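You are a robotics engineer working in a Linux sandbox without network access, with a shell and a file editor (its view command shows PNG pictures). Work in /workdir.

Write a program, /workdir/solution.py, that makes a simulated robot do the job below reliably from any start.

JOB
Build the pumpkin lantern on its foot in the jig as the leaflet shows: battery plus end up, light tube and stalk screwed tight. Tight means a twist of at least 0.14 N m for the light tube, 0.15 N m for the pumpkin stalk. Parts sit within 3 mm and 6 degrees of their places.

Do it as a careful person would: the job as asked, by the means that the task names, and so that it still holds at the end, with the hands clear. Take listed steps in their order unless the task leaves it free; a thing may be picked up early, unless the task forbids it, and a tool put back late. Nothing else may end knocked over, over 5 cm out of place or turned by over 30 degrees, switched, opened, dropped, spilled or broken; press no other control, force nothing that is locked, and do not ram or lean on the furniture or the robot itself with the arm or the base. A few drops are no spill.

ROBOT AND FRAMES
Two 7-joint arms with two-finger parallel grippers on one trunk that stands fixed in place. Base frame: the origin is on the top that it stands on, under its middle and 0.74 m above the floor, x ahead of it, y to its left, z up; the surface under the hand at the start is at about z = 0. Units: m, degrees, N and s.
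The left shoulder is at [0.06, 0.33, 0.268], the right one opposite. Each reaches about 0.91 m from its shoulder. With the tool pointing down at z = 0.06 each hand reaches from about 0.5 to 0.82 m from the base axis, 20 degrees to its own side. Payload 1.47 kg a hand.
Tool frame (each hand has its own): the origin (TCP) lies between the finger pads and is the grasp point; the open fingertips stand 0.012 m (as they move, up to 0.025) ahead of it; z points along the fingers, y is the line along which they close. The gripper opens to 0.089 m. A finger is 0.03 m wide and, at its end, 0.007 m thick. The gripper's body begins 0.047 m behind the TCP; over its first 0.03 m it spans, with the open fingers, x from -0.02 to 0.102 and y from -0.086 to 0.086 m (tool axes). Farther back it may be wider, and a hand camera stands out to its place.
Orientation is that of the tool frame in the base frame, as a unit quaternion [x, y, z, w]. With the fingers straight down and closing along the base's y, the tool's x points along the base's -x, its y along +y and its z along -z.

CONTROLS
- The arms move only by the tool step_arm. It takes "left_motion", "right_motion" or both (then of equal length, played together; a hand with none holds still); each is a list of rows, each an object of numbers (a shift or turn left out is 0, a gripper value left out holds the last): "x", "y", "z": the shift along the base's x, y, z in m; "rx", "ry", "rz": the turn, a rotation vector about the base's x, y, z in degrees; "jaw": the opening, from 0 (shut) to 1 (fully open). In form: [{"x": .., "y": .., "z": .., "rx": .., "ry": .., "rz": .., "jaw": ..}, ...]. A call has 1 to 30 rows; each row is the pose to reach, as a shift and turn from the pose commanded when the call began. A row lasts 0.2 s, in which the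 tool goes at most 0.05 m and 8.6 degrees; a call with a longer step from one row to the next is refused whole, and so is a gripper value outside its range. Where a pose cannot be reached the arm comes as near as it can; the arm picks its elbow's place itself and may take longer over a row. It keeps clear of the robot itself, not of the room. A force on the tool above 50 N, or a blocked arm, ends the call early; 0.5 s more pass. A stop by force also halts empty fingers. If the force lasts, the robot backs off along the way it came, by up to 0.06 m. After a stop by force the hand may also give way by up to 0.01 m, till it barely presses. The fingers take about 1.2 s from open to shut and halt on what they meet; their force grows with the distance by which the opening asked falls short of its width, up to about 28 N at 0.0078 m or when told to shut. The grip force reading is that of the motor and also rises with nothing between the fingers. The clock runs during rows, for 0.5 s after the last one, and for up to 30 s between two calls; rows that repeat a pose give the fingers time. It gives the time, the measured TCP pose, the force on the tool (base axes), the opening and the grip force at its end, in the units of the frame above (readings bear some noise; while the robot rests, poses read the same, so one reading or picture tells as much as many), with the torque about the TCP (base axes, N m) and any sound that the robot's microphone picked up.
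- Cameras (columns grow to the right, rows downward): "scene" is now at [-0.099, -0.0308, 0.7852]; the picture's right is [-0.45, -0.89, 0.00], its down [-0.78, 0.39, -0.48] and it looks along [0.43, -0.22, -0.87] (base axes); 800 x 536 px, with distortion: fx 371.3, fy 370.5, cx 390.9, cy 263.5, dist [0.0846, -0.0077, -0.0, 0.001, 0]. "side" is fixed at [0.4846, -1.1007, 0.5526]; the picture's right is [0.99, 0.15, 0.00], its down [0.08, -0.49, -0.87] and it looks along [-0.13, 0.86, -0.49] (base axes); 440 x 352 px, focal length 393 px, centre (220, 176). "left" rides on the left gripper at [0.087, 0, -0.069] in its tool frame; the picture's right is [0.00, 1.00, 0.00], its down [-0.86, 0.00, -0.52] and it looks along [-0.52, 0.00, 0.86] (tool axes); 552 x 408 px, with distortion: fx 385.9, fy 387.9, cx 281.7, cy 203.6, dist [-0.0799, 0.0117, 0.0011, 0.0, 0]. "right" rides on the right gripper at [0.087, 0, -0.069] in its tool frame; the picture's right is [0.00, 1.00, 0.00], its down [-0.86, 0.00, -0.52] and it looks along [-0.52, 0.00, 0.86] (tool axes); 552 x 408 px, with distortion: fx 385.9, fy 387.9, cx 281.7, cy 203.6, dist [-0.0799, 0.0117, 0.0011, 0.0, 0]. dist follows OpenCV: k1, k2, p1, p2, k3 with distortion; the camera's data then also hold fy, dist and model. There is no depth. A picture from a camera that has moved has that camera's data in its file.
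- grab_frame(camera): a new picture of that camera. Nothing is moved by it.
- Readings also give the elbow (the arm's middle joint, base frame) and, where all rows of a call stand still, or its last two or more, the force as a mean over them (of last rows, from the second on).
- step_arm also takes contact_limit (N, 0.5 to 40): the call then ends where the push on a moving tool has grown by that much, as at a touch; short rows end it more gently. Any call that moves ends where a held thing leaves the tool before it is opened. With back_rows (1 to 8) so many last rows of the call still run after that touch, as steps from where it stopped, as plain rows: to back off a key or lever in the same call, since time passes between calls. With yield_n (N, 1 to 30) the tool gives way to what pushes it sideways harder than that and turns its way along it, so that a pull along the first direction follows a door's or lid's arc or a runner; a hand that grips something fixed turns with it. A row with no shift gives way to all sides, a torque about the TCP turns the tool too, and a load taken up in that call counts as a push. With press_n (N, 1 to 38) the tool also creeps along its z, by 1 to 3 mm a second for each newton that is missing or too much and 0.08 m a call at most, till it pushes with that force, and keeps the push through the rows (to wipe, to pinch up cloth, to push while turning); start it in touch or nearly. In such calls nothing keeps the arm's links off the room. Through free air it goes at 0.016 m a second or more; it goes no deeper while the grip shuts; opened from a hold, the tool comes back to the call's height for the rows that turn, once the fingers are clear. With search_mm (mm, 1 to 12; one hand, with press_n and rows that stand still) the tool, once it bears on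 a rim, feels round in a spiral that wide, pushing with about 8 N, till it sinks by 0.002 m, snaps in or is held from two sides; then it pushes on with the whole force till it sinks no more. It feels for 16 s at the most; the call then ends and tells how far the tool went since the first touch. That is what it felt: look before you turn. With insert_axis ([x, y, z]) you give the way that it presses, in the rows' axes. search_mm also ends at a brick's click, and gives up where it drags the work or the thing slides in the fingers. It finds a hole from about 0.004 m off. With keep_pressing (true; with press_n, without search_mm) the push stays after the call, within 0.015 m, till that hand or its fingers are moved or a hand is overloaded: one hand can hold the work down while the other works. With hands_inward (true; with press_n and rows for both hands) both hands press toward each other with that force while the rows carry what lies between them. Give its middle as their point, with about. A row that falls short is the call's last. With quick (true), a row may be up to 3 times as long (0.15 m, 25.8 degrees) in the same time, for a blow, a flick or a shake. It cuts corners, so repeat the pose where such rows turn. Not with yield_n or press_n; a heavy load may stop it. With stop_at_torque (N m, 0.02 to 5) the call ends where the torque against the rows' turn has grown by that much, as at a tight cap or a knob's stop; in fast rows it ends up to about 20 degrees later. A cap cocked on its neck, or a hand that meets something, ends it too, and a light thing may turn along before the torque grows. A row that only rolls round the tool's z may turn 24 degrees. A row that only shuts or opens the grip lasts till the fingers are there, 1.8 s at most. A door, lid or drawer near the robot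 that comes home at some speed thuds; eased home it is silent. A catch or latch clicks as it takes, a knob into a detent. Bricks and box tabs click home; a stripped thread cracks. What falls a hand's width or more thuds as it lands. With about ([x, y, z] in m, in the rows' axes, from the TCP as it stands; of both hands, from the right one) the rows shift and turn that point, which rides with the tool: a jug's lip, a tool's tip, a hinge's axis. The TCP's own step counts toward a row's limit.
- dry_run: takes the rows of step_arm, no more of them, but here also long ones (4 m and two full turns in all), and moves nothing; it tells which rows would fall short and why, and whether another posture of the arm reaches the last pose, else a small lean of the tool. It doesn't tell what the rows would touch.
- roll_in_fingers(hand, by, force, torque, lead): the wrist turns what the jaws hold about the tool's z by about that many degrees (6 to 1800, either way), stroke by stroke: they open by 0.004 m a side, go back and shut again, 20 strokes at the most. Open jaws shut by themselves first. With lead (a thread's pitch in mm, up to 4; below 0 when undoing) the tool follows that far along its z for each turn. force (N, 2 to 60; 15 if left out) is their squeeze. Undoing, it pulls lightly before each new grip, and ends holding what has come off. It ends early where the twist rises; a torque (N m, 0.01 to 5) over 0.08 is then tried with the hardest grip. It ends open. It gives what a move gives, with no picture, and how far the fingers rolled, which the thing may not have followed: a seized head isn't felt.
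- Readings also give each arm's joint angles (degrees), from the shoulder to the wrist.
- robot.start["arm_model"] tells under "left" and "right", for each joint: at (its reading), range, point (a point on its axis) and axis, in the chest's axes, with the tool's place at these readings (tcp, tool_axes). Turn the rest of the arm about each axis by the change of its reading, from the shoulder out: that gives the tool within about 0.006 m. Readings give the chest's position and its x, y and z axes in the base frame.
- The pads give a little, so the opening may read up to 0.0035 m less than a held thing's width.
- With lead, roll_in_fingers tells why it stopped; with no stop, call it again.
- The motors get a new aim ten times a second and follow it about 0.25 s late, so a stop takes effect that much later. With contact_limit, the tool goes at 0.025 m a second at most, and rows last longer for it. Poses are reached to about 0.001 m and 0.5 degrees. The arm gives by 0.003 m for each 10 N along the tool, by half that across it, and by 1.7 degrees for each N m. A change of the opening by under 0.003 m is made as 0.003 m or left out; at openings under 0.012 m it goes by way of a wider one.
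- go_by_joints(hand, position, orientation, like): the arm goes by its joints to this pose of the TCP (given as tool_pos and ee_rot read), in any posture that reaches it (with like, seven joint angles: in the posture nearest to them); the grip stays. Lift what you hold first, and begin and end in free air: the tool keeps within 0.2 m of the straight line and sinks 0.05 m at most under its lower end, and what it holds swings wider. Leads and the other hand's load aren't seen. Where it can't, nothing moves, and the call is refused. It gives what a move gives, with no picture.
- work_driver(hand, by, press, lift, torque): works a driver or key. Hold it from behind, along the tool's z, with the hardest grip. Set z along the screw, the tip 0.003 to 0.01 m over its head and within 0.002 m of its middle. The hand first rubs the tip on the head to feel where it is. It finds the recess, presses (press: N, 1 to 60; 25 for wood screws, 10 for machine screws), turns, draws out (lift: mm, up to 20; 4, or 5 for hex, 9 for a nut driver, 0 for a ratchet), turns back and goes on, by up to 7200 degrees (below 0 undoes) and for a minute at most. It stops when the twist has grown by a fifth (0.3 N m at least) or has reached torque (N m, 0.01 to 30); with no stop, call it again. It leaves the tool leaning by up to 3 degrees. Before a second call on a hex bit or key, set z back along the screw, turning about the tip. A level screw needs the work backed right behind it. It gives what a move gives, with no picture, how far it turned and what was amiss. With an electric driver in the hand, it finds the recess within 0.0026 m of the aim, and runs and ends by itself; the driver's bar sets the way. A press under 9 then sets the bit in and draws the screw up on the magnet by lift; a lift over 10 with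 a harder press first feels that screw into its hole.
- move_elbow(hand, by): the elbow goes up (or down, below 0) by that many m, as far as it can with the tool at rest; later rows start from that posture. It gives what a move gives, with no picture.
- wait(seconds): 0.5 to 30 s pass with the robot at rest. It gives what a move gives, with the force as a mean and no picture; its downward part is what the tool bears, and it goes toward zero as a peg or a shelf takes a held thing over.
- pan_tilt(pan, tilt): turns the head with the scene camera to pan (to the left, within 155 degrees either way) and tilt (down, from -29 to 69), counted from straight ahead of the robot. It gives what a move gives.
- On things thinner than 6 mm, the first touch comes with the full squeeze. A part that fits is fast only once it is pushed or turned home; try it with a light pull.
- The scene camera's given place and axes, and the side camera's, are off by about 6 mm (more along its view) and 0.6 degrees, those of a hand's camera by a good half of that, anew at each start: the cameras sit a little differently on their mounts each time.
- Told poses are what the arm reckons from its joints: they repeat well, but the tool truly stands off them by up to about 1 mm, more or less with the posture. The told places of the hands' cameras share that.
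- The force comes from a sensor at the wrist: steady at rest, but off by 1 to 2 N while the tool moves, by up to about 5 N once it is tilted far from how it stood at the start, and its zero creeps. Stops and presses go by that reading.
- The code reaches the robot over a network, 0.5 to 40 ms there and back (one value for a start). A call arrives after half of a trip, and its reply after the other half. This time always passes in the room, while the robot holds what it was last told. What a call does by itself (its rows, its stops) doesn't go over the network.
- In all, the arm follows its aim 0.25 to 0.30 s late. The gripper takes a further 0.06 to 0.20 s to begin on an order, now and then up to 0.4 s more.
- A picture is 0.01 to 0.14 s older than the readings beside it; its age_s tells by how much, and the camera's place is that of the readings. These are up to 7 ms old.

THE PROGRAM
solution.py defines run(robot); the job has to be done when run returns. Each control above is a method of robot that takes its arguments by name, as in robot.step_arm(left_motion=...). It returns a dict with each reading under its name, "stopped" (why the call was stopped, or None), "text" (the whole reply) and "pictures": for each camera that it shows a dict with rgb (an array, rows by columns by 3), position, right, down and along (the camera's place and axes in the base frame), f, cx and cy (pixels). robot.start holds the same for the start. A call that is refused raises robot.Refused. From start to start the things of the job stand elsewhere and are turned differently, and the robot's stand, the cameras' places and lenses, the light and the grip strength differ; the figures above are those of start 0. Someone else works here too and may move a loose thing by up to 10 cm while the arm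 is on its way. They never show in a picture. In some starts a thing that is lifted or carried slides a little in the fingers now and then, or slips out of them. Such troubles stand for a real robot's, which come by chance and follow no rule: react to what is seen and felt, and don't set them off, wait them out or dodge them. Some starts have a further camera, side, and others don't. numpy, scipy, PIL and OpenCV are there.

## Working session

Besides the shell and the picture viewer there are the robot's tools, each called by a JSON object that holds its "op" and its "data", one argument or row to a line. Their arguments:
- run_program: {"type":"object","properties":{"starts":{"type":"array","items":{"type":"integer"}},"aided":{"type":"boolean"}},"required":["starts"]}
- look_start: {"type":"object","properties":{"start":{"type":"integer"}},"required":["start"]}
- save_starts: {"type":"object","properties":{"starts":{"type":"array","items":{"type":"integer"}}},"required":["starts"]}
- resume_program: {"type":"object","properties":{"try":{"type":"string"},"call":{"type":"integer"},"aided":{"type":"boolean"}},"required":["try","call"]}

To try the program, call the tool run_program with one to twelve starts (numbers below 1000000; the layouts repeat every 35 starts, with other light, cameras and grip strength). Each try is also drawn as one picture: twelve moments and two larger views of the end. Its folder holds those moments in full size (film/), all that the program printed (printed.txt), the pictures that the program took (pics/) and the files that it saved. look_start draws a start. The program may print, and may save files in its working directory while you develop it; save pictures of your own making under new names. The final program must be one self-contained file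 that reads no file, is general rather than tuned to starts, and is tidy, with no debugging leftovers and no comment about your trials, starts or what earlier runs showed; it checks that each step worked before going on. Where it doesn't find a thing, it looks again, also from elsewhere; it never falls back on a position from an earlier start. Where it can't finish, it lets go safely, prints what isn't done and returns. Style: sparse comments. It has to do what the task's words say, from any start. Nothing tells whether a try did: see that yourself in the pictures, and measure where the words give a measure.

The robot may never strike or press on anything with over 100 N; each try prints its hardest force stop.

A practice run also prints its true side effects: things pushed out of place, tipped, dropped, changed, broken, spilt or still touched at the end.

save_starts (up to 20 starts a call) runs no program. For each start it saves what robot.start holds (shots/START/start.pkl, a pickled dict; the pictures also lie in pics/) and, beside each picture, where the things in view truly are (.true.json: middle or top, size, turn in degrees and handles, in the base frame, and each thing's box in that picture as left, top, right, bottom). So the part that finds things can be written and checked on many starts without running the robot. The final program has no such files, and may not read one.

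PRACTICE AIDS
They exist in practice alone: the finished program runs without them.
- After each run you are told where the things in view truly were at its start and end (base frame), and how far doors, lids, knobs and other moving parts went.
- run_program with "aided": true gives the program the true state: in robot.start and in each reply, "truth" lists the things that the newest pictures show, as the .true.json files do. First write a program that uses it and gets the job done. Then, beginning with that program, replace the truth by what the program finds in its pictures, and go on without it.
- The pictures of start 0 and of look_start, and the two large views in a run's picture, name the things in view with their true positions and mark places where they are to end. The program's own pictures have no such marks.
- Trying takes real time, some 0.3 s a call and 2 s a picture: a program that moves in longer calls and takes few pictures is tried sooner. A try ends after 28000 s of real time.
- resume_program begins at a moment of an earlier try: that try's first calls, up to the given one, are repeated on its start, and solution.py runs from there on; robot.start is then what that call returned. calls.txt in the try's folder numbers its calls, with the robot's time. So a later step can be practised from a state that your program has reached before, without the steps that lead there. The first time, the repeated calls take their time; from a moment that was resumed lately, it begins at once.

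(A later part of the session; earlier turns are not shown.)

```bash
cd /workdir/dev; cat h_hands.py
```

```text
from g_scene import *
#<<<


# ---------------------------------------------------------------- grasps

class Grasp:
    """A tool pose in a part's frame. With a final grasp the part can be assembled."""

    def __init__(self, tips, z, x, width, cost=0.0, final=False):
        R = axes(np.asarray(z, float), np.asarray(x, float))
        self.pose = frame(np.asarray(tips) / 1000 - finger_reach(width / 1000) * R[:, 2], R)
        self.width, self.cost, self.final = width / 1000, cost, final


def round_grasps(width, ways):
    """Grasps all round a part's z axis: (tilt off the axis, x and z of the fingertips' middle, cost, final)."""
    out = []
    for tilt, x, z, cost, final in ways:
        for yaw in range(0, 360, 20):
            R = turn(EZ, yaw)
            lean = R @ turn(EY, -tilt)
            out.append(Grasp(R @ [x, 0, z], -lean[:, 2], lean[:, 0], width, cost, final))
    return out


def leaning(tilts, reach, z, final):
    """Ways of gripping with the lower corner of the fingers at this height, so far past the axis."""
    return [(t, np.sign(t) * (15 * np.cos(np.radians(t)) - reach), z + 15 * np.sin(np.radians(abs(t))), 1.0, final)
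            for t in tilts]


def lying(tilts, reach, z, cost=6.0):
    """Ways of gripping a part on its side, with no corner of the fingers farther than this past the axis."""
    return [(t, np.sign(t) * (reach - 15 * abs(np.cos(np.radians(t)))), z, cost, False) for t in tilts]


def end_grasps(length, reach):
    """Grasps of a round part by its two ends, with a corner of the fingers."""
    return [Grasp(reach * heading(a) + (15 - reach) * heading(a + corner) + length / 2 * EZ, heading(a), heading(a + side), length, 7.0)
            for a in range(0, 360, 20) for corner in (90, -90) for side in (90, -90)]


def lobe_grasps():
    out = []
    for end in (1, -1):
        out.append(Grasp([6, 0, 44.6 * end], -end * EZ, -EX, 12, final=True))
        for face, tilt in ((1, 0), (1, 20), (1, 40), (1, -12), (-1, 0), (-1, 20)):
            z = turn(EY, end * face * tilt) @ (face * EX)
            inward = np.cross(z, EY) * -end * face
            corner = np.array([face * (9 if face > 0 else 2.5), 0, (45 + max(-tilt, 0) / 8) * end])
            if tilt > 0:
                corner += [0, 0, -end * 1.0]
            for camera in (1, -1):
                out.append(Grasp(corner - 15 * inward, z, camera * inward, 12, 0.3 - 0.3 * camera + abs(tilt) / 100))
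        for side in (1, -1):
            for tilt in (0, 25, -25):
                z = turn(EX, tilt) @ (side * EY)
                out.append(Grasp(24 * EX + 7 * z, z, end * EZ, 19.5, 1.5 + abs(tilt) / 6))
        out.append(Grasp([33, 0, 0], EX, end * EZ, 60, 4.0))
    return out


GRASPS = {
    BATTERY: (round_grasps(14, [(0, 0, 34, 0, True), (90, 5, 10, 0, False), (-90, -5, 10, 0.5, False), (180, 0, 16, 0, False)]
                           + leaning((20, 40, 55, -20, -35), 6, 30, True) + lying((55, 72, 108, 125, -60, -120), 5.3, 20)
                           + lying((90, -90), 4.5, 44) + lying((90, -90), 4.5, 4))
              + end_grasps(50.5, 4.2)),
    TUBE: (round_grasps(32, [(0, 0, 72, 0, True), (90, 9, 42, 0, False), (-90, -9, 42, 0.3, False), (90, 9, 25, 1, False),
                             (-90, -9, 25, 1, False), (120, 4, 38, 1, False), (-120, -4, 38, 1, False), (60, 4, 30, 1, False),
                             (-60, -4, 30, 1, False), (90, 9, 80, 3, False), (-90, -9, 80, 3, False)]
                        + leaning((35, 55, -35), 8, 65, False) + lying((90, -90), 4.5, 45) + lying((45, 135), 14, 55))
           + round_grasps(7.8, [(90, 4, 119, 9, False), (-90, -4, 119, 9, False)])),
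    LOBE: lobe_grasps(),
    CROWN: (round_grasps(26, [(0, 0, 15.7, 0, True)] + leaning((20, 40, -20, -35), 5, 15.7, True))
            + [Grasp(40.4 * heading(a) + 7.5 * EZ, EZ, heading(a + side), 7.5) for a in range(0, 360, 20) for side in (90, -90)]),
    LEAF: (round_grasps(22, [(0, 0, 3, 0, True)] + leaning((20, 40, -20, -35), 4, 2.8, True))
           + [Grasp(corner + 15 * np.sign(t) * turn(EY, 8 + t) @ EX, turn(EY, 8 + t) @ EZ, side * EX, 32, abs(t) / 10)
              for t, corner in ((0, [35.5, 0, 3.1]), (20, [25, 0, 4.6]), (35, [26, 0, 4.5]), (-20, [31, 0, 3.8]), (-35, [30, 0, 3.9]))
              for side in (1, -1)]),
    STALK: (round_grasps(23, [(0, 0, 13, 0, True)] + leaning((20, -20), 11, 10, False) + lying((45, -40, 65, 90), 9.5, 19, 1.0)
                         + [(135, 0, 11, 6, False), (-135, 0, 11, 6, False)] + lying((115, -65, -90, -115), 9, 18))
            + end_grasps(32, 7))}


UPWARD = [EZ] + [EZ + 0.5 * heading(a) for a in range(0, 360, 60)]


def backed(T, distance):
    return shifted(T, -distance * T[:3, 2])


def partners(thing):
    """The final grasps that a second hand can take of this held part, the roomiest first."""
    first = inv(thing.pose)
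    points = np.vstack([apply(backed(first, d), hand_points(thing.grasp.width + 0.012, 0.008)) for d in (0, 0.02)])
    found = []
    for other in GRASPS[thing.kind]:
        if other.final and not other.cost:
            boxes = hand_boxes(other.width + 0.014)
            room = min(box_distance(apply(inv(backed(other.pose, d)), points), boxes).min() for d in (0, 0.03))
            aside = abs(other.pose[:3, 1] @ first[:3, 1])
            if room > 0.004:
                found.append((min(room, 0.008) + 0.01 * aside, other))
    return [other for _, other in sorted(found, key=lambda f: -f[0])[:2]]


def restings(thing):
    """The poses in which a held part can be set down, the best first. From a small lean it falls upright."""
    kind, found = thing.kind, []
    spins = [flat(0, 0, a) for a in range(0, 360, 360 if kind.symmetry == 360 else 5)] + [frame(R=turn(EX, 180))] * (kind is LOBE)
    tipping = np.degrees(np.arctan2(kind.shape.vertices[0, 0], kind.centre[2]))
    for rest in kind.rests:
        upright = rest[2, 2] > 0.99
        rest = min((rest @ S for S in spins), key=lambda T: (T @ inv(thing.pose))[2, 2])
        along = (rest @ inv(thing.pose))[:3, 2]
        lean = max(angle(along, -EZ) - 63, 0)
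        rest = frame(R=turn(np.cross(along, -EZ), lean)) @ rest
        found.append((0 if upright and lean < 0.72 * tipping else angle(along, -EZ) + 1,
                      shifted(rest, -apply(rest, kind.shape.vertices)[:, 2].min() * EZ)))
    return [rest for _, rest in sorted(found, key=lambda f: f[0])]


def serves(thing):
    """Whether the part is held so that it can be assembled."""
    slid = thing.pose @ thing.grasp.pose
    return thing.grasp.final and np.linalg.norm(slid[:3, 3]) < 0.009 and angle(slid[:3, 2], EZ) < 12 and thing.misses < 3


# ---------------------------------------------------------------- handling

class Hands(Scene):
    """Picks parts up, hands them over and puts them down."""

    tried = ()

    def way_out(self, hand, T, q, near, wide, ways):
        """A straight way from T to free air: its end and the joints there, or None."""
        steps = np.arange(0, 0.241, 0.01)
        for way in ways:
            tools = np.array([shifted(T, d * unit(way)) for d in steps])
            free = np.flatnonzero((wide.hand_slack(tools) >= 0.002) & (steps > 0.015))
            if not len(free):
                continue
            tools = tools[:free[0] + 1]
            room = near.hand_slack(tools)
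            if room.min() < min(room[0], 0) - 0.002:
                continue
            joints, good = self.arms[hand].solve(tools, np.tile(q, (len(tools), 1)))
            if good.all() and np.abs(np.diff(joints, axis=0)).max() < 0.15 and wide.slack(joints[-1])[0] >= -0.005:
                return tools[-1], joints[-1]
        return None

    def withdraw(self, hand, skip=(), back=True):
        """Takes the hand straight out into free air, along its own axis or upward."""
        T, q = self.tool(hand), self.joints(hand)
        wide = self.space(hand)
        if wide.slack(q)[0] >= 0:
            return
        near = self.space(hand, load=None, skip=skip, margin=0.002, floor=0.001)
        ways = [-T[:3, 2], EZ - T[:3, 2], EZ][::1 if back else -1]
        first = shifted(T, 0.035 * ways[0])
        out = self.way_out(hand, T, q, near, wide, ways)
        later = out or self.way_out(hand, first, q, near, wide, UPWARD)
        for goal in [out[0]] if out else [first, later[0] if later else shifted(first, 0.03 * EZ)]:
            reply = self.line(hand, goal, 0.015)
            if reply["stopped"]:
                raise Trouble(f"the {hand} hand stopped on its way out: {reply['stopped']}")

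    def plan_pick(self, thing, hands):
        """The cheapest (hand, grasp, its tool pose, opening, pose in free air, joints there) from which the work can go on."""
        kind, pose, options = thing.kind, thing.pose, []
        if kind.symmetry < 360:
            pose = pose @ flat(0, 0, bearing(pose[2, :3]))
        grasps = [g for g in GRASPS[kind] if (pose @ g.pose)[2, 2] < -0.45]
        idle = {hand: self.asides(OTHER[hand], thing.centre())[0] for hand in hands}
        for hand in hands:
            for spare, extra in ((0.014, 0), (0.007, 2)):
                for width in {g.width for g in grasps}:
                    group = [g for g in grasps if g.width == width]
                    tools = np.array([pose @ g.pose for g in group])
                    costs = np.array([extra + g.cost * (2 if thing.grasp else 1) + 1.5 * (not g.final) + (angle(T[:3, 2], -EZ) / 35) ** 2
                                      + 3 * sum(h == hand and gap(T, U)[0] < 0.02 and gap(T, U)[1] < 30 for h, U in self.tried)
                                      for g, T in zip(group, tools)])
                    near = self.space(hand, width + spare, None, (thing,), idle[hand], margin=0.003, floor=0.0005)
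                    costs += 60 * np.maximum(0.01 - near.near_hand(tools, near.points, np.zeros(len(near.points))), 0)
                    options += [(cost, hand, group[i], width + spare, q, near) for cost, i, q in self.ranked(hand, tools, near, costs)]
                if sum(o[1] == hand for o in options) > 30:
                    break
        options.sort(key=lambda o: o[0] + 3 * np.linalg.norm(thing.centre() - self.arms[o[1]].shoulder))
        wide = {(hand, opening): self.space(hand, opening, None, other=idle[hand]) for hand, opening in {(o[1], o[3]) for o in options}}
        for _, hand, grasp, opening, q, near in options[:40]:
            T = pose @ grasp.pose
            if near.hand_slack([backed(T, d) for d in (0.012, 0.024, 0.035)]).min() >= -0.001:
                out = self.way_out(hand, backed(T, 0.035), q, near, wide[hand, opening], [-T[:3, 2]] + UPWARD)
                if out:
                    return (hand, grasp, T, opening, *out)
        return None

    def close_in(self, hand, goal, limit=8):
        """The last stretch to a grasp, ending at a touch."""
        reply = self.line(hand, goal, 0.005, contact_limit=limit)
        if reply["stopped"] and gap(self.tool(hand), goal)[0] > 0.0025:
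            raise Trouble(f"the {hand} hand met something: {reply['stopped']}")

    def grip(self, hand, width):
        got = self.jaw(hand, 0)
        log("grip", hand, got, self.state[hand + "_gripper_force"])  # DBG
        if not width - 0.0055 < got < width + 0.003:
            self.jaw(hand, max(got, width) + 0.01)
            raise Trouble(f"the {hand} hand closed to {got * 1000:.0f} mm, not {width * 1000:.0f} mm")

    def hold(self, hand, thing, pose, grasp, goal):
        """Notes that this hand, sent to the goal, has gripped the part at this pose; the pads centre it."""
        to_tool = inv(self.tool(hand))
        thing.pose, thing.grasp = shifted(to_tool @ pose, -(to_tool @ goal)[1, 3] * EY), grasp
        thing.misses, self.tried, self.held[hand] = 0, [], thing

    def pick(self, thing, plan):
        """Looks at a loose part, picks it up and gives the hand."""
        kind = thing.kind
        nearest = sorted(HANDS, key=lambda h: np.linalg.norm(thing.centre() - self.arms[h].shoulder))
        hand = plan[0] if plan else nearest[thing.misses // 2 % 2]
        thing.misses += 1
        pics = [self.inspect(hand, thing.centre(), bearing(-plan[2][:3, 0]) if plan else 100 * thing.misses)]
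        for _ in range(3):
            if thing not in self.things:
                raise Trouble(f"the {kind.name} is not where it was")
            plan = self.plan_pick(thing, [hand])
            if plan is None and len(pics) == 1:
                pics.append(self.inspect(hand, thing.centre(), bearing(pics[0].pose[:3, 2])))
                self.observe(pics[::-1])
                continue
            if plan is None or self.cover(thing) and thing.misses < 3:
                break
            _, grasp, planned, opening, above, q = plan
            self.tried = [*self.tried, (hand, planned)]
            self.make_room(hand, thing.centre())
            self.jaw(hand, opening)
            if not self.travel(hand, above, q):
                continue
            if self.line(hand, backed(planned, 0.035))["stopped"]:
                raise Trouble(f"the {hand} hand met something over the {kind.name}")
            pics = [self.picture(hand), pics[0]]
            self.observe(pics)
            LOG.append(("pick", self.state["t"], kind, [bare(p) for p in pics], thing.pose, None, None, None))  # DBG
            if thing in self.things:
                goal = self.nearest_grasp(thing, grasp, planned)
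                distance, degrees = gap(goal, planned)
                near = self.space(hand, opening, None, (thing,), margin=0.001, floor=0)
                log("pick", kind.name, hand, f"q{thing.quality:.2f} d{distance * 1000:.1f} a{degrees:.1f} tilt{angle(goal[:3, 2], -EZ):.0f} w{grasp.width}", grasp.final, thing.centre(), near.hand_slack([goal, backed(goal, 0.015)]) * 1000, self.versus(thing))  # DBG
                if distance < 0.012 and degrees < 15 and near.hand_slack([goal, backed(goal, 0.015)]).min() >= 0:
                    self.line(hand, backed(goal, 0.025))
                    self.in_vain.append((kind, thing.pose))
                    self.close_in(hand, goal)
                    self.things.remove(thing)
                    self.lost = kind, thing.centre()
                    self.grip(hand, grasp.width)
                    self.in_vain, self.lost = [], None
                    self.hold(hand, thing, thing.pose, grasp, goal)
                    self.withdraw(hand, back=False)
                    return hand
            self.withdraw(hand)
        if plan is None and thing.misses > 1 and not self.plan_pick(thing, HANDS):
            self.nudge(thing)
        raise Trouble(f"no way was found to grip the {kind.name}")

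    def nearest_grasp(self, thing, grasp, planned):
        """The grasp on the part as it is seen now, with the part's frame turned so that it is nearest to the plan."""
        wanted = planned @ inv(grasp.pose)
        if thing.kind is LOBE:
            turns = [np.eye(4), frame(R=turn(EX, 180))]
        elif thing.kind is LEAF:
< truncated lines 274-301 >
...ads, sigma * [0.5, 0.5, 0.5, 0.5, 0.5, 1], self.rng)
            other = fit(kind, pics, guess, pads, sigma)
            seen = other if other.quality > seen.quality + 0.03 else seen
        d = inv(pads) @ seen.pose @ inv(tool @ thing.pose) @ pads  # DBG
        LOG.append(("held", self.state["t"], kind, [bare(p) for p in pics], seen.pose, pads, tool @ thing.pose, sigma))  # DBG
        log("held", kind.name, holder, [p.hand[0] for p in pics], f"q{seen.quality:.2f} s{seen.shown:.2f}", d[:3, 3] * 1000, np.degrees(rotvec(d[:3, :3])), self.versus(seen))  # DBG
        return seen

    def side_view(self, hand):
        """The other hand's picture of what this hand holds, if it can get one."""
        centre = apply(self.tool(hand), self.held[hand].centre())
        across, leaflet = bearing(self.tool(hand)[:3, 1]), bearing(self.leaflet[:3, 3] - centre)
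        pic = self.view(OTHER[hand], centre, [
            (d, across + a, s, abs(wrap(a, 180)) / 25 + abs(s - 65) / 20 + 8 * d + 2 * (abs(wrap(across + a - leaflet)) < 45))
            for d in (0.24, 0.3, 0.37) for a in range(0, 360, 20) for s in (45, 60, 75)])
        self.make_room(hand, centre)
        return [pic] if pic else []

    def examine(self, hand):
        """Measures how the part lies in the hand, in doubt with both cameras."""
        thing = self.held[hand]
        seen, pics = None, []
        if thing.kind is not TUBE and not thing.misses:
            pics = [self.picture(hand)]
            seen = self.measure(pics, hand)
            slide, swing = gap(self.tool(hand) @ thing.pose, seen.pose)
        if seen is None or seen.quality < 0.65 or slide > 0.008 or swing > 8:
            pics = self.side_view(hand)
            seen = self.measure([self.picture(hand)] + pics, hand)
        if seen.quality < 0.4:
            raise Trouble(f"the {thing.kind.name} is not seen in the {hand} hand")
        thing.pose = inv(self.tool(hand)) @ seen.pose

    def plan_handover(self, giver):
        """The giver's pose and joints, the taker's grasp, and its pose and joints in free air."""
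        taker, thing = OTHER[giver], self.held[giver]
        across = np.sign(self.arms[taker].shoulder[1]) * 90
        foot = self.foot[giver][:3, 3]
        spots = np.array([(x, y, z) for x in (0.2, 0.28, 0.36, 0.44) for y in np.arange(-0.24, 0.25, 0.08) for z in (0.14, 0.2)])
        spot_costs = 6 * spots[:, 2] + 25 * np.maximum(0.22 - np.linalg.norm((spots - foot)[:, :2], axis=1), 0) + 2 * abs(spots[:, 1])
        gives, takes, costs, grasps = [], [], [], []
        for grasp in partners(thing):
            second = thing.pose @ grasp.pose
            lateral = unit(EZ - second[:3, 2])
            down = -EX if second[2, 2] < -0.9 else EZ
            local = frame(apply(thing.pose, thing.kind.centre), axes(lateral, down))
            for azimuth, lean, pitch in np.stack(np.meshgrid([-40, -20, 0, 20, 40], [0, 30, 55], [-25, 0, 25]), -1).reshape(-1, 3):
                R = turn(EZ, azimuth) @ turn(EY, -lean) @ turn(EX, pitch) @ axes(heading(across), -EZ)
                for spot, cost in zip(spots, spot_costs):
                    gives.append(frame(spot, R) @ inv(local))
                    takes.append(backed(gives[-1] @ second, 0.09))
                    costs.append(cost + (abs(azimuth) + lean + abs(pitch)) / 80)
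                    grasps.append(grasp)
        if not gives:
            return None
        order = np.argsort(costs + self.rng.uniform(0, 2, len(costs)))
        mine = self.space(giver, other=self.folded(taker))
        theirs = self.space(taker, 0.05, None, ("held",), self.folded(giver))
        gives, takes, costs = np.array(gives), np.array(takes), np.array(costs)
        for chunk in np.split(order, range(150, len(order), 150)):
            chunk = chunk[(mine.hand_slack(gives[chunk]) >= 0) & (theirs.hand_slack(takes[chunk]) >= 0)]
            best = [{i: (cost, q) for cost, i, q in self.ranked(hand, tools[chunk], space)[::-1]} if len(chunk) else {}
                    for hand, tools, space in ((giver, gives, mine), (taker, takes, theirs))]
            for i in sorted(set(best[0]) & set(best[1]), key=lambda i: costs[chunk[i]] + best[0][i][0] + best[1][i][0])[:6]:
                k, grasp = chunk[i], grasps[chunk[i]]
                tools = np.array([backed(takes[k], -d) for d in np.linspace(0, 0.09, 4)])
                q, good = self.arms[taker].solve(tools, np.tile(best[1][i][1], (4, 1)))
                near = self.space(taker, grasp.width + 0.014, None, ("held",), (best[0][i][1], gives[k], self.width(giver)), margin=0.002)
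                if good.all() and np.abs(q[0] - q[-1]).max() < 0.6 and near.slack(q).min() >= 0:
                    return gives[k], best[0][i][1], grasp, takes[k], q[0]
        return None

    def hand_over(self, giver):
        """Passes the part to the other hand, which takes it with a final grasp; False if there is no way."""
        taker, thing = OTHER[giver], self.held[giver]
        plan = self.plan_handover(giver)
        if plan is None:
            return False
        if not self.travel(giver, *plan[:2]):
            self.make_room(giver, plan[0][:3, 3])
            if not self.travel(giver, *plan[:2]):
                return False
        grasp, wait, q = plan[2:]
        self.jaw(taker, grasp.width + 0.014)
        if not self.travel(taker, wait, q, self.space(taker, margin=0.012)):
            return False
        for _ in range(2):
            seen = self.measure([self.picture(taker), self.picture(giver)], giver)
            if seen.quality < 0.4:
                raise Trouble(f"the {thing.kind.name} is not seen in the {giver} hand")
            slid = gap(self.tool(giver) @ thing.pose, seen.pose)
            if slid[0] > 0.012 or slid[1] > 10:
                thing.pose = inv(self.tool(giver)) @ seen.pose
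                raise Trouble(f"the {thing.kind.name} has slid in the {giver} hand")
            goal = self.nearest_grasp(seen, grasp, wait)
            if self.line(taker, backed(goal, 0.025))["stopped"]:
                raise Trouble("the hands met")
            if seen.quality > 0.7:
                break
        self.close_in(taker, goal, 5)
        self.grip(taker, grasp.width)
        log("forces", self.force(giver), self.force(taker))  # DBG
        self.jaw(giver, thing.grasp.width + 0.012)
        self.held[giver] = None
        self.hold(taker, thing, seen.pose, grasp, goal)
        self.line(giver, backed(self.tool(giver), 0.06))
        return True

    def awkwardness(self, spots, room):
        """How hard it would be to grip a part at these spots, which leave so much room round it."""
        reach = np.min([np.linalg.norm((spots - arm.shoulder)[:, :2], axis=1) for arm in self.arms.values()], axis=0)
        return (40 * np.maximum(0.07 - room, 0) + 30 * np.maximum(0.33 - reach, 0) + 10 * np.maximum(reach - 0.5, 0)
                + 20 * np.maximum(0.22 - spots[:, 0], 0) + self.rng.uniform(0, 0.3, len(spots)))

    def free_spots(self, hand):
        """Spots for the part in this hand, the best first, and their costs."""
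        spots = apply(self.leaflet, [(x, y, 0) for x in np.arange(-0.42, 0.43, 0.03) for y in np.arange(-0.54, -0.13, 0.03)])
        room = self.space(hand).tree.query(spots + 0.02 * EZ)[0] - self.held[hand].kind.radius
        foot, shoulder, tool = (np.linalg.norm((spots - p)[:, :2], axis=1)
                                for p in (self.foot[hand][:3, 3], self.arms[hand].shoulder, self.tool(hand)[:3, 3]))
        costs = self.awkwardness(spots, room) + 20 * np.maximum(0.2 - foot, 0) + 10 * np.maximum(shoulder - 0.55, 0) + 2 * tool
        best = []
        for i in np.argsort(costs):
            if room[i] > 0.015 and len(best) < 14 and all(np.linalg.norm(spots[i] - spots[k]) > 0.05 for k in best):
                best.append(i)
        return spots[best], costs[best]

    def put_down(self, hand):
        """Sets the part down on a free spot, in the best way of resting that this grasp allows."""
        thing = self.held[hand]
        spots, costs = self.free_spots(hand)
        self.make_room(hand, spots[0])
        near = self.space(hand, self.width(hand) + 0.012, None, margin=0.01, floor=0.0005)
        for rest in restings(thing):
            poses = [flat(*spot[:2], yaw) @ rest for spot in spots for yaw in range(0, 360, 45)]
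            for _, i, q in self.ranked(hand, np.array(poses) @ inv(thing.pose), near, np.repeat(costs, 8))[:8]:
                out = self.way_out(hand, poses[i] @ inv(thing.pose), q, near, self.space(hand), [EZ])
                if out and self.travel(hand, *out):
                    self.attempt(self.examine, hand)
                    goal = poses[i] @ inv(thing.pose)
                    self.line(hand, shifted(goal, (out[0][2, 3] - goal[2, 3]) * EZ))
                    self.line(hand, shifted(goal, -0.006 * EZ), 0.005, contact_limit=2.5)
                    self.let_go(hand)
                    self.withdraw(hand, (thing,))
                    return True
        return False

    def pushes(self, thing, near):
        """Tool poses with the shut fingertips just behind a part, the shift that pushes it clear, and a cost for each."""
        points, centre = apply(thing.pose, thing.kind.points), thing.centre()
        least = min(near.tree.query(points)[0].min(), 0.004) - 0.0025
        tips = box_corners(near.boxes[:2]).reshape(-1, 3)
        leans = [(0, 0)] + [(lean, azimuth) for lean in (25, 45) for azimuth in range(0, 360, 45)]
        for way in map(heading, range(0, 360, 20)):
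            clear = [near.tree.query(points + s * way)[0].min() >= least for s in np.arange(0.01, 0.071, 0.01)]
            length = 0.01 * (clear + [False]).index(False)
            if length > 0.025:
                spot = (centre + length * way)[None]
                cost = self.awkwardness(spot, near.tree.query(spot)[0] - thing.kind.radius)[0]
                cost += 4 * sum(angle(way, before) < 35 for before in thing.pushed)
                for lean, azimuth in leans:
                    for side in (1, -1):
                        R = turn(heading(azimuth), lean) @ axes(-EZ, side * np.cross(EZ, way))
                        low = tips @ R[2]
                        middle = R @ (finger_reach(0) * EZ + tips[low < low.min() + 0.004].mean(0) * [1, 1, 0])
                        T = frame([*(centre - middle)[:2], 0.002 - low.min()], R)
                        tools = np.array([shifted(T, -d * way) for d in np.arange(0, 0.1, 0.005)])
                        free = np.flatnonzero(near.near_hand(tools, points, np.zeros(len(points))) < 0.006)
                        if len(free) and free[-1] < len(tools) - 1:
                            yield tools[free[-1] + 1], (length + 0.007) * way, cost + lean / 60

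    def nudge(self, thing):
        """Pushes a part that cannot be gripped toward open room."""
        options = []
        for hand in HANDS:
            idle = self.asides(OTHER[hand], thing.centre())[0]
            near = self.space(hand, 0, None, (thing,), idle, margin=0.003, floor=0.001)
            pushes = list(self.pushes(thing, near))
            spaces = near, self.space(hand, 0, None, other=idle, margin=0.002, floor=0.001), self.space(hand, 0, None, other=idle)
            if pushes:
                options += [(cost, hand, *pushes[i][:2], q, spaces)
                            for cost, i, q in self.ranked(hand, [p[0] for p in pushes], near, [p[2] for p in pushes])]
        for _, hand, T, shift, q, (near, close, wide) in sorted(options, key=lambda o: o[0])[:60]:
            joints, good = self.arms[hand].solve(np.array([shifted(T, s * shift) for s in np.linspace(0, 1, 6)]), np.tile(q, (6, 1)))
            out = good.all() and near.slack(joints).min() >= 0 and self.way_out(hand, T, q, close, wide, [-T[:3, 2]] + UPWARD)
            if out:
                self.make_room(hand, thing.centre())
                self.jaw(hand, 0)
                if self.travel(hand, *out):
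                    log("nudge", hand, thing.centre(), shift, angle(T[:3, 2], -EZ))  # DBG
                    thing.pushed.append(shift)
                    self.line(hand, blend(T, out[0], 0.03 / max(gap(T, out[0])[0], 0.03)))
                    self.close_in(hand, T, 4)
                    self.line(hand, shifted(T, shift), 0.0025, contact_limit=4)
                    thing.pose = shifted(thing.pose, self.tool(hand)[:3, 3] - T[:3, 3] - 0.007 * unit(shift))
                    self.line(hand, shifted(self.tool(hand), -0.008 * unit(shift)))
                    self.withdraw(hand, (thing,))
                    return

    def let_go(self, hand, spare=0.012):
        thing, self.held[hand] = self.held[hand], None
        thing.pose = self.tool(hand) @ thing.pose
        self.things.append(thing)
        self.jaw(hand, thing.grasp.width + spare)
        return thing

    def neighbours(self, thing):
        """The loose parts round this one, the nearest first."""
        tree = cKDTree(apply(thing.pose, thing.kind.points))
        rooms = {t: tree.query(apply(t.pose, t.kind.points))[0].min() for t in self.things if t is not thing and not t.placed}
        return [t for t in sorted(rooms, key=rooms.get) if rooms[t] < 0.04]

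    def cover(self, thing):
        """A loose part that lies on this one, or None."""
        mine = apply(thing.pose, thing.kind.points)
        for other in self.neighbours(thing):
            theirs = apply(other.pose, other.kind.points)
            distance, i = cKDTree(mine[:, :2]).query(theirs[:, :2])
            over = distance < 0.002
            if over.sum() > 12 and (theirs[over, 2] - mine[i[over], 2]).mean() > 0.005:
                return other
        return None

    def choose(self, kind):
        """The part to pick up next and a plan for it: one of this kind, or else one that is in its way."""
        foot = self.foot["left"][:3, 3]
        wanted = sorted(self.loose(kind), key=lambda t: np.linalg.norm(t.centre() - foot) + 0.3 * t.misses - 0.5 * t.quality)
        free = [t for t in wanted if not self.cover(t)]
        for thing in free + [u for t in wanted if t.misses for u in self.neighbours(t) if not self.cover(u)] + wanted:
            plan = self.plan_pick(thing, HANDS)
            if plan:
                return thing, plan
        return min(wanted, key=lambda t: t.misses), None

    def fetch(self, kind):
        """Gets a part of this kind into a hand with a final grasp, and gives that hand."""
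        for _ in range(5):
            hand = next((h for h in HANDS if self.held[h]), None)
            if hand is None:
                self.find(kind)
                hand = self.pick(*self.choose(kind))
            if self.held[hand].kind is kind:
                if serves(self.held[hand]):
                    return hand
                if self.hand_over(hand):
                    return OTHER[hand]
            if not self.put_down(hand):
                break
        raise Trouble(f"the {kind.name} could not be taken in a way that serves")
```

```bash
cd /workdir/dev; cat g_scene.py
```

```text
from f_rig import *
#<<<


# ---------------------------------------------------------------- knowing the table

class Scene(Rig):
    """Finds the leaflet, the foot and the parts, and keeps track of them."""

    def __init__(self, robot):
        super().__init__(robot)
        self.leaflet, self.foot, self.in_vain, self.doubts = None, {}, [], []
        self.cells = np.stack(np.meshgrid(np.arange(-0.1, 0.85, 0.004), np.arange(-0.7, 0.7, 0.004), [0.018]), -1)[:, :, 0]
        self.votes = np.zeros(self.cells.shape[:2])

    def set_leaflet(self, pose):
        self.leaflet = flat(*pose)
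        self.solids["leaflet"] = apply(self.leaflet, leaflet_points())
        # The wall behind it runs square to the foot, and nearly so to the leaflet.
        backs = [T[:3, 1] for T in self.foot.values()] or [turn(EZ, a) @ self.leaflet[:3, 1] for a in (-5, 5)]
        self.walls = [(EX, -0.3)] + [(-back, -back @ self.leaflet[:3, 3] - 0.085) for back in backs]

    def asides(self, hand, spot):
        """Each (joints, tool pose, opening) in which this arm leaves room for the other one's work at a spot, the best first."""
        arm, here = self.arms[hand], self.joints(hand)
        q = np.radians([[a, b, 0, c, 0, 180 - b - c, np.degrees(here[6])]
                        for a in range(-120, 51, 10) for b, c in ((-50, 145), (-38, 135), (-22, 128))])
        q = np.vstack([q, here])
        tools, top = arm.tool(q), [*spot[:2], 0.45]
        work = np.vstack([np.linspace([*spot[:2], 0.05], top, 9), np.linspace(top, self.arms[OTHER[hand]].shoulder + 0.25 * EZ, 9)])
        body = np.hstack([arm.spheres(arm.links(q))[:, arm.link >= 2], tools[:, None, :3, 3] + np.outer([0, 0.05, 0.1], EZ)])
        room = cKDTree(work).query(body)[0]
        cost = np.exp(-room / 0.09).sum(1) + 15 * np.maximum(0.25 - room.min(1), 0) + 0.15 * np.abs(q - here).max(1)
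        clear = (self.space(hand, other=self.folded(OTHER[hand])).slack(q) >= 0) & (abs(tools[:, 1, 3]) < 0.62)
        cost[-1] += -0.15 if clear[-1] and tools[-1, 2, 3] > 0.24 else 9
        clear[-1] = True
        return [(q[i], tools[i], self.width(hand)) for i in np.argsort(cost) if clear[i]]

    def folded(self, hand):
        q = np.radians([-30.0, -38, 0, 135, 0, 83, 0])
        return q, self.arms[hand].tool(q)[0], OPEN

    def make_room(self, hand, spot):
        """Takes the other arm out of the way of this hand's work at a spot."""
        other = OTHER[hand]
        for q, tool, _ in self.asides(other, spot)[:5]:
            if np.abs(q - self.joints(other)).max() < 0.02 or self.travel(other, tool, q):
                return

    def view(self, hand, target, choices):
        """A picture from the best (distance, azimuth, slant, cost) that can be reached, or None."""
        goals = [self.view_pose(hand, target, *c[:3]) for c in choices]
        if self.go(hand, goals, [c[3] for c in choices]) is None:
            return None
        return self.picture(hand)

    def settle(self):
        """Finds the leaflet and the foot, and sets each hand's camera right on the foot."""
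        pic = self.picture("scene")
        pose, contrast = find_leaflet(pic)
        for pan, tilt in ((0, 45), (35, 50), (-35, 50)):
            if contrast < 0.05:
                self.call("pan_tilt", pan=pan, tilt=tilt)
                pic = self.picture("scene")
                pose, contrast = find_leaflet(pic)
        if contrast < 0.04:
            raise Trouble("the leaflet was not found")
        self.set_leaflet(pose)
        spot = apply(self.leaflet, (0, -0.3, 0))
        foot, score = find_foot(pic, spot, 0.16)
        spot = foot[:3, 3] if score > 0.15 else spot
        for hand in self.by_distance(spot):
            self.make_room(hand, spot)
            spot = self.calibrate(hand, spot)
        ahead = bearing(self.leaflet[:3, 1])
        pic = self.view(hand, apply(self.leaflet, (0, -0.03, 0.11)),
                        [(d, ahead + a, s, abs(a) / 30 + abs(s - 50) / 20) for d in (0.42, 0.48)
                         for a in (-30, -15, 0, 15, 30) for s in (35, 50, 60)])
        better, contrast = find_leaflet(pic, pose) if pic else (None, 0)
        self.set_leaflet(better if contrast > 0.04 else pose)

    def by_distance(self, spot):
        return sorted(HANDS, key=lambda h: np.linalg.norm(self.tool(h)[:2, 3] - spot[:2]))

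    def foot_views(self, hand, spot, ways):
        """Pictures of the foot from about these (azimuth off the arm's line, slant)."""
        out = bearing(spot - self.arms[hand].shoulder)
        pics = [self.view(hand, spot, [(d, out + azimuth + a, slant + s, abs(a) / 20 - s / 10 + 10 * d)
                                       for d in (0.23, 0.27, 0.31, 0.35) for a in (-40, -20, 0, 20, 40) for s in (0, -12)])
                for azimuth, slant in ways]
        return [pic for pic in pics if pic]

    def calibrate(self, hand, spot):
        out = bearing(spot - self.arms[hand].shoulder)
        for distance in (0.24, 0.32, 0.42):
            pic = self.view(hand, spot, [(distance, out + a, s, abs(a) / 90) for a in range(-90, 91, 30) for s in (10, 25)])
            foot, score = find_foot(pic, spot, distance / 2) if pic else (None, 0)
            if score > 0.15:
                break
        else:
            raise Trouble("the foot was not found")
        pics = [pic] + self.foot_views(hand, foot[:3, 3], ((0, 45), (-90, 30), (180, 20), (90, 30)))
        foot, mount, share = fit_foot(pics, foot, True)
        log("cal", hand, len(pics), round(share, 2), mount[:3, 3] * 1000, np.degrees(rotvec(mount[:3, :3])), foot[:3, 3] * 1000, bearing(foot[:3, 0]))  # DBG
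        if share < 0.4:
            raise Trouble("the foot could not be measured")
        foot = foot @ flat(0, 0, 60 * np.round(wrap(bearing(self.leaflet[:3, 0]) - bearing(foot[:3, 0])) / 60))
        self.foot[hand], self.mount[hand], self.lens = foot, mount, pic
        self.solids["foot"] = apply(foot, np.vstack([
            lathe([(20, r) for r in range(5, 66, 6)], 60).reshape(-1, 3), lathe([(10, 63), (32, 11)], 60).reshape(-1, 3)]))
        self.observe([pic])
        return foot[:3, 3]

    def remeasure_foot(self):
        """The foot has some play in the jig."""
        for hand in self.by_distance(self.foot["left"][:3, 3]):
            self.make_room(hand, self.foot[hand][:3, 3])
            pics = self.foot_views(hand, self.foot[hand][:3, 3], ((-90, 25), (90, 25)))
            for pic in pics:
                self.screen(pic)
            foot, _, share = fit_foot(pics, self.foot[hand]) if pics else (None, None, 0)
            if pics: log("foot", hand, len(pics), round(share, 2), (inv(self.foot[hand]) @ foot)[:3, 3] * 1000, bearing((inv(self.foot[hand]) @ foot)[:3, 0]))  # DBG
            if share > 0.6:
                self.foot[hand] = foot

    def screen(self, pic, but=None):
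        """Enters the leaflet, the assembled parts and those in the hands in a picture, once."""
        if pic.fixed is not None:
            return
        slope = BOARD[3] - BOARD[0]
        face = frame(BOARD[0], axes(np.cross(EX, slope), EX))
        block_boxes(pic, self.leaflet @ face, np.array([[[-0.004, -0.003, -0.12], [0.424, np.linalg.norm(slope) + 0.008, -0.004]]]))
        pic.fixed = pic.hidden
        for foot in self.foot.values():
            block(pic, apply(foot, [0.032 * EZ]), SOCKET.mask(pic, foot))
        poses = [(t, t.pose) for t in self.things if t.placed] + [(t, self.tool(h) @ t.pose) for h, t in self.held.items() if t]
        for thing, T in poses:
            if thing is not but:
                mask = thing.kind.shape.mask(pic, T)
                block(pic, apply(T, thing.kind.centre[None]), mask)
                pic.parts[thing.kind.name] = pic.parts.get(thing.kind.name, 0) | grown(mask, 7)

    def on_table(self, points):
        x, y, _ = apply(inv(self.leaflet), points).T
        return (abs(x) < 0.72) & (y > -0.76) & (y < 0.16)

    def credit(self, thing):
        """How well a loose part fits its pictures, less what speaks against it: lying off the top, or a grip in vain."""
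        height = apply(thing.pose, thing.kind.hull)[:, 2].min()
        misses = sum(kind is thing.kind and gap(T, thing.pose)[0] < 0.008 and angle(T[:3, 2], thing.pose[:3, 2]) < 20
                     for kind, T in self.in_vain)
        return thing.quality - 4 * np.clip(height - 0.005, 0, 0.02) - 0.08 * misses

    def observe(self, pics):
        """Brings the list of loose parts up to date with these pictures."""
        for pic in pics:
            self.screen(pic)
        taken = [np.zeros_like(pic.hidden) for pic in pics]

        def claim(thing):
            for pic, mask in zip(pics, taken):
                mask |= grown(thing.kind.shape.mask(pic, thing.pose), 7)

        for thing in [t for t in self.things if not t.placed]:
            if agreement(thing.kind, pics, [thing.pose])[0][0] > 0.45:
                better = refit(thing.kind, pics, thing.pose)
                if self.credit(better) < 0.86:
                    other = locate(thing.kind, pics, pics[0].project(thing.centre()), self.rng, self.credit, True)
                    better = max(better, other, key=self.credit)
                if better.quality > thing.kind.least and np.linalg.norm(better.centre() - thing.centre()) < 0.025:
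                    if len(pics) > 1 or better.quality * better.shown > 0.9 * thing.quality * thing.shown:
                        thing.pose, thing.quality, thing.shown = better.pose, better.quality, better.shown
                elif agreement(thing.kind, pics, [thing.pose])[1][0] < 0.5 or len(pics) > 1 and thing.quality < 0.6:
                    close = np.linalg.norm(pics[0].pose[:3, 3] - thing.centre()) < 0.37
                    if close or thing.quality < 0.6:
                        self.things.remove(thing)
                        continue
                    thing.quality -= 0.2
            claim(thing)
        for kind in KINDS:
            if sum(t.kind is kind and t.placed for t in self.things) < kind.count:
                for k, pic in enumerate(pics):
                    self.discover(kind, pics[k:] + pics[:k], taken[k], claim)
        self.things.sort(key=lambda t: -t.placed - t.quality * t.shown)
        self.things = [t for i, t in enumerate(self.things) if t.placed or not any(
            u.kind is t.kind and np.linalg.norm(u.centre() - t.centre()) < 0.02 for u in self.things[:i])]
        for pic, mask in zip(pics, taken):
            self.map_wood(pic, mask)

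    def discover(self, kind, pics, taken, claim):
        pic = pics[0]
        name, depth = kind.mark
        missing = sum(t.kind is kind for t in self.things) < kind.count
        patches = (unexplained(pic, kind) > 0) & (missing | (pic.hidden == 0))
        for _ in range(10):
            free = closed(patches & (taken == 0), 3)
            _, labels, stats, _ = cv2.connectedComponentsWithStats(free)
            inner = cv2.distanceTransform(free, cv2.DIST_L2, 3)
            pixel = np.array(cv2.minMaxLoc(cv2.GaussianBlur(inner, (0, 0), 2))[3])
            spot = pic.on_plane([pixel], 0.015)
            scale = pic.focal[0] / np.linalg.norm(spot - pic.pose[:3, 3])
            if inner.max() < 2:
                return
            patch = labels == labels[pixel[1], pixel[0]]
            area = stats[labels[pixel[1], pixel[0]], cv2.CC_STAT_AREA] / (kind.radius * scale) ** 2
            if self.on_table(spot)[0] and inner.max() > depth * scale and 0.08 < area < 7 * kind.count:
                thing = locate(kind, pics, pixel, self.rng, self.credit, missing)
                mask = kind.shape.mask(pic, thing.pose)
                halo = grown(mask, 17) > grown(mask, 7)
                spill = colour(pic, name)[halo & ((pic.hidden | taken) == 0)].sum() / max(halo.sum(), 1)
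                if thing.quality > kind.least and thing.shown > (0.4 if kind is LOBE else 0.6) and (kind is LOBE or spill < 0.12):
                    self.things.append(thing)
                    claim(thing)
                    if taken[pixel[1], pixel[0]]:
                        continue
                elif missing:
                    self.doubts.append((kind, spot[0], abs(np.log(area))))
            y, x = np.ogrid[:pic.size[1], :pic.size[0]]
            patches &= ~(patch & ((np.hypot(x - pixel[0], y - pixel[1]) < 0.7 * kind.radius * scale) | (area > 7 * kind.count)))

    def map_wood(self, pic, taken):
        """Racks and holders: the places that look wooden from all sides."""
        px = pic.project(self.cells)
        clear = pic.inside(px, 2) & (sample(pic.hidden | taken, px) == 0)
        wood = cv2.morphologyEx(colour(pic, "wood"), cv2.MORPH_OPEN, np.ones((3, 3), np.uint8))
        wood = sample(closed(wood, 11), px) > 0
        self.votes += clear * np.where(wood, 1, -2)
        tops = self.cells[self.votes > 0]
        self.solids["wood"] = np.vstack([tops, tops * [1, 1, 0.5]])

    def survey(self, found, slants):
        """Looks over the table, each time where least was seen, until found() is true."""
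        cells = apply(self.leaflet, [(x, y, 0.01) for x in np.arange(-0.6, 0.61, 0.04) for y in np.arange(-0.66, 0.05, 0.04)
                                     if abs(x) > 0.22 or y < -0.1])
        cells = cells[(cells[:, 0] > -0.1) & (np.linalg.norm(cells, axis=1) > 0.06)]
        targets = cells[spread(cells, 0.11)]
        need = np.exp(-(np.linalg.norm(cells - self.foot["left"][:3, 3], axis=1) / 0.6) ** 4)
        for hand in sorted(HANDS, key=lambda h: abs(self.tool(h)[1, 3])):
            if found():
                return
            self.make_room(hand, 0.35 * EX)
            shoulder = self.arms[hand].shoulder
            goals = np.array([self.view_pose(hand, t, 0.43 - slants[0] / 500, bearing(t - shoulder) + a, s)
                              for t in targets if t[1] * shoulder[1] > -0.04 for a in range(0, 360, 60) for s in slants])
            local = [apply(inv(T @ self.camera[hand]), cells) for T in goals]
            shown = np.array([self.lens.inside(self.lens.lens(p) + [0, 25], 55) * np.minimum(1, 0.5 / abs(p[:, 2])) ** 2
                              for p in local]) * np.where(cells[:, 1] * shoulder[1] > -0.02, 1, 0.25)
            for _ in range(6):
                gain = shown @ need
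                best = [i for i in np.argsort(-gain)[:90] if gain[i] > 14]
                chosen = self.go(hand, goals[best], -6 * np.log(gain[best])) if best and not found() else None
                if chosen is None:
                    break
                pic = self.picture(hand)
                self.observe([pic])
                px = pic.project(cells)
                need *= 1 - pic.inside(px, 30) * np.where(sample(pic.hidden, px) > 0, 0.3, 0.95)

    def inspect(self, hand, spot, azimuth, nearest=0.23):
        """A close picture of a spot, from about 60 degrees off this azimuth."""
        self.make_room(hand, spot)
        choices = [(nearest + d, azimuth + a, s, abs(abs(a) - 60) / 60 + abs(s - 28) / 20 + 8 * d)
                   for d in (0, 0.06, 0.13) for a in range(-180, 180, 30) for s in (15, 28, 45)]
        solids = cKDTree(np.vstack([self.solids["mast"], self.solids["leaflet"]]
                                   + [apply(t.pose, t.kind.points) for t in self.things if t.placed]))
        eyes = np.array([(self.view_pose(hand, spot, *c[:3]) @ self.camera[hand])[:3, 3] for c in choices])
        sight = solids.query(np.linspace(spot, eyes, 30)[3:], distance_upper_bound=0.05)[0].min(0)
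        pic = self.view(hand, spot, [(*c[:3], c[3] + 150 * max(0.035 - s, 0)) for c, s in zip(choices, sight)])
        if pic is None:
            raise Trouble(f"the {hand} hand cannot get a close look")
        self.observe([pic])
        return pic

    def look_for(self, kind, spot):
        """Looks at a spot from up to three sides for a missing part, which may lie there in any way."""
        hand = min(HANDS, key=lambda h: np.linalg.norm(spot - self.arms[h].shoulder))
        below = np.vstack([spot * [1, 1, 0], self.solids["foot"]] + [apply(t.pose, t.kind.points) for t in self.things if t.placed])
        spot = np.r_[spot[:2], 0.01 + below[np.linalg.norm((below - spot)[:, :2], axis=1) < 0.04, 2].max()]
        known, pics = len(self.loose(kind)), []
        while len(pics) < 3 and len(self.loose(kind)) <= known:
            azimuth = bearing(pics[0].pose[:3, 2]) + 60 * (len(pics) - 1) if pics else self.rng.uniform(0, 360)
            pics.insert(0, self.inspect(hand, spot, azimuth, 0.29))
            if len(pics) > 1:
                self.observe(pics[:2])
        log("look_for", kind.name, spot, len(pics), [(t.centre(), round(t.quality, 2)) for t in self.loose(kind)])  # DBG

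    def loose(self, kind):
        return [t for t in self.things if t.kind is kind and not t.placed]

    def find(self, kind):
        """Makes sure that a loose part of this kind is known."""
        if self.lost:
            lost, self.lost = self.lost, None
            self.attempt(self.look_for, *lost)
        for slants in ((5, 22), (25, 40)):
            self.doubts.clear()
            self.survey(lambda: self.loose(kind), slants)
            spots = [self.foot["left"][:3, 3]] + [d[1] for d in sorted(self.doubts, key=lambda d: d[2]) if d[0] is kind]
            spots = [p for i, p in enumerate(spots) if all(np.linalg.norm(p - q) > 0.06 for q in spots[:i])]
            for spot in spots[:4]:
                if not self.loose(kind):
                    self.attempt(self.look_for, kind, spot)
        if not self.loose(kind):
            raise Trouble(f"no loose {kind.name} was found")
```

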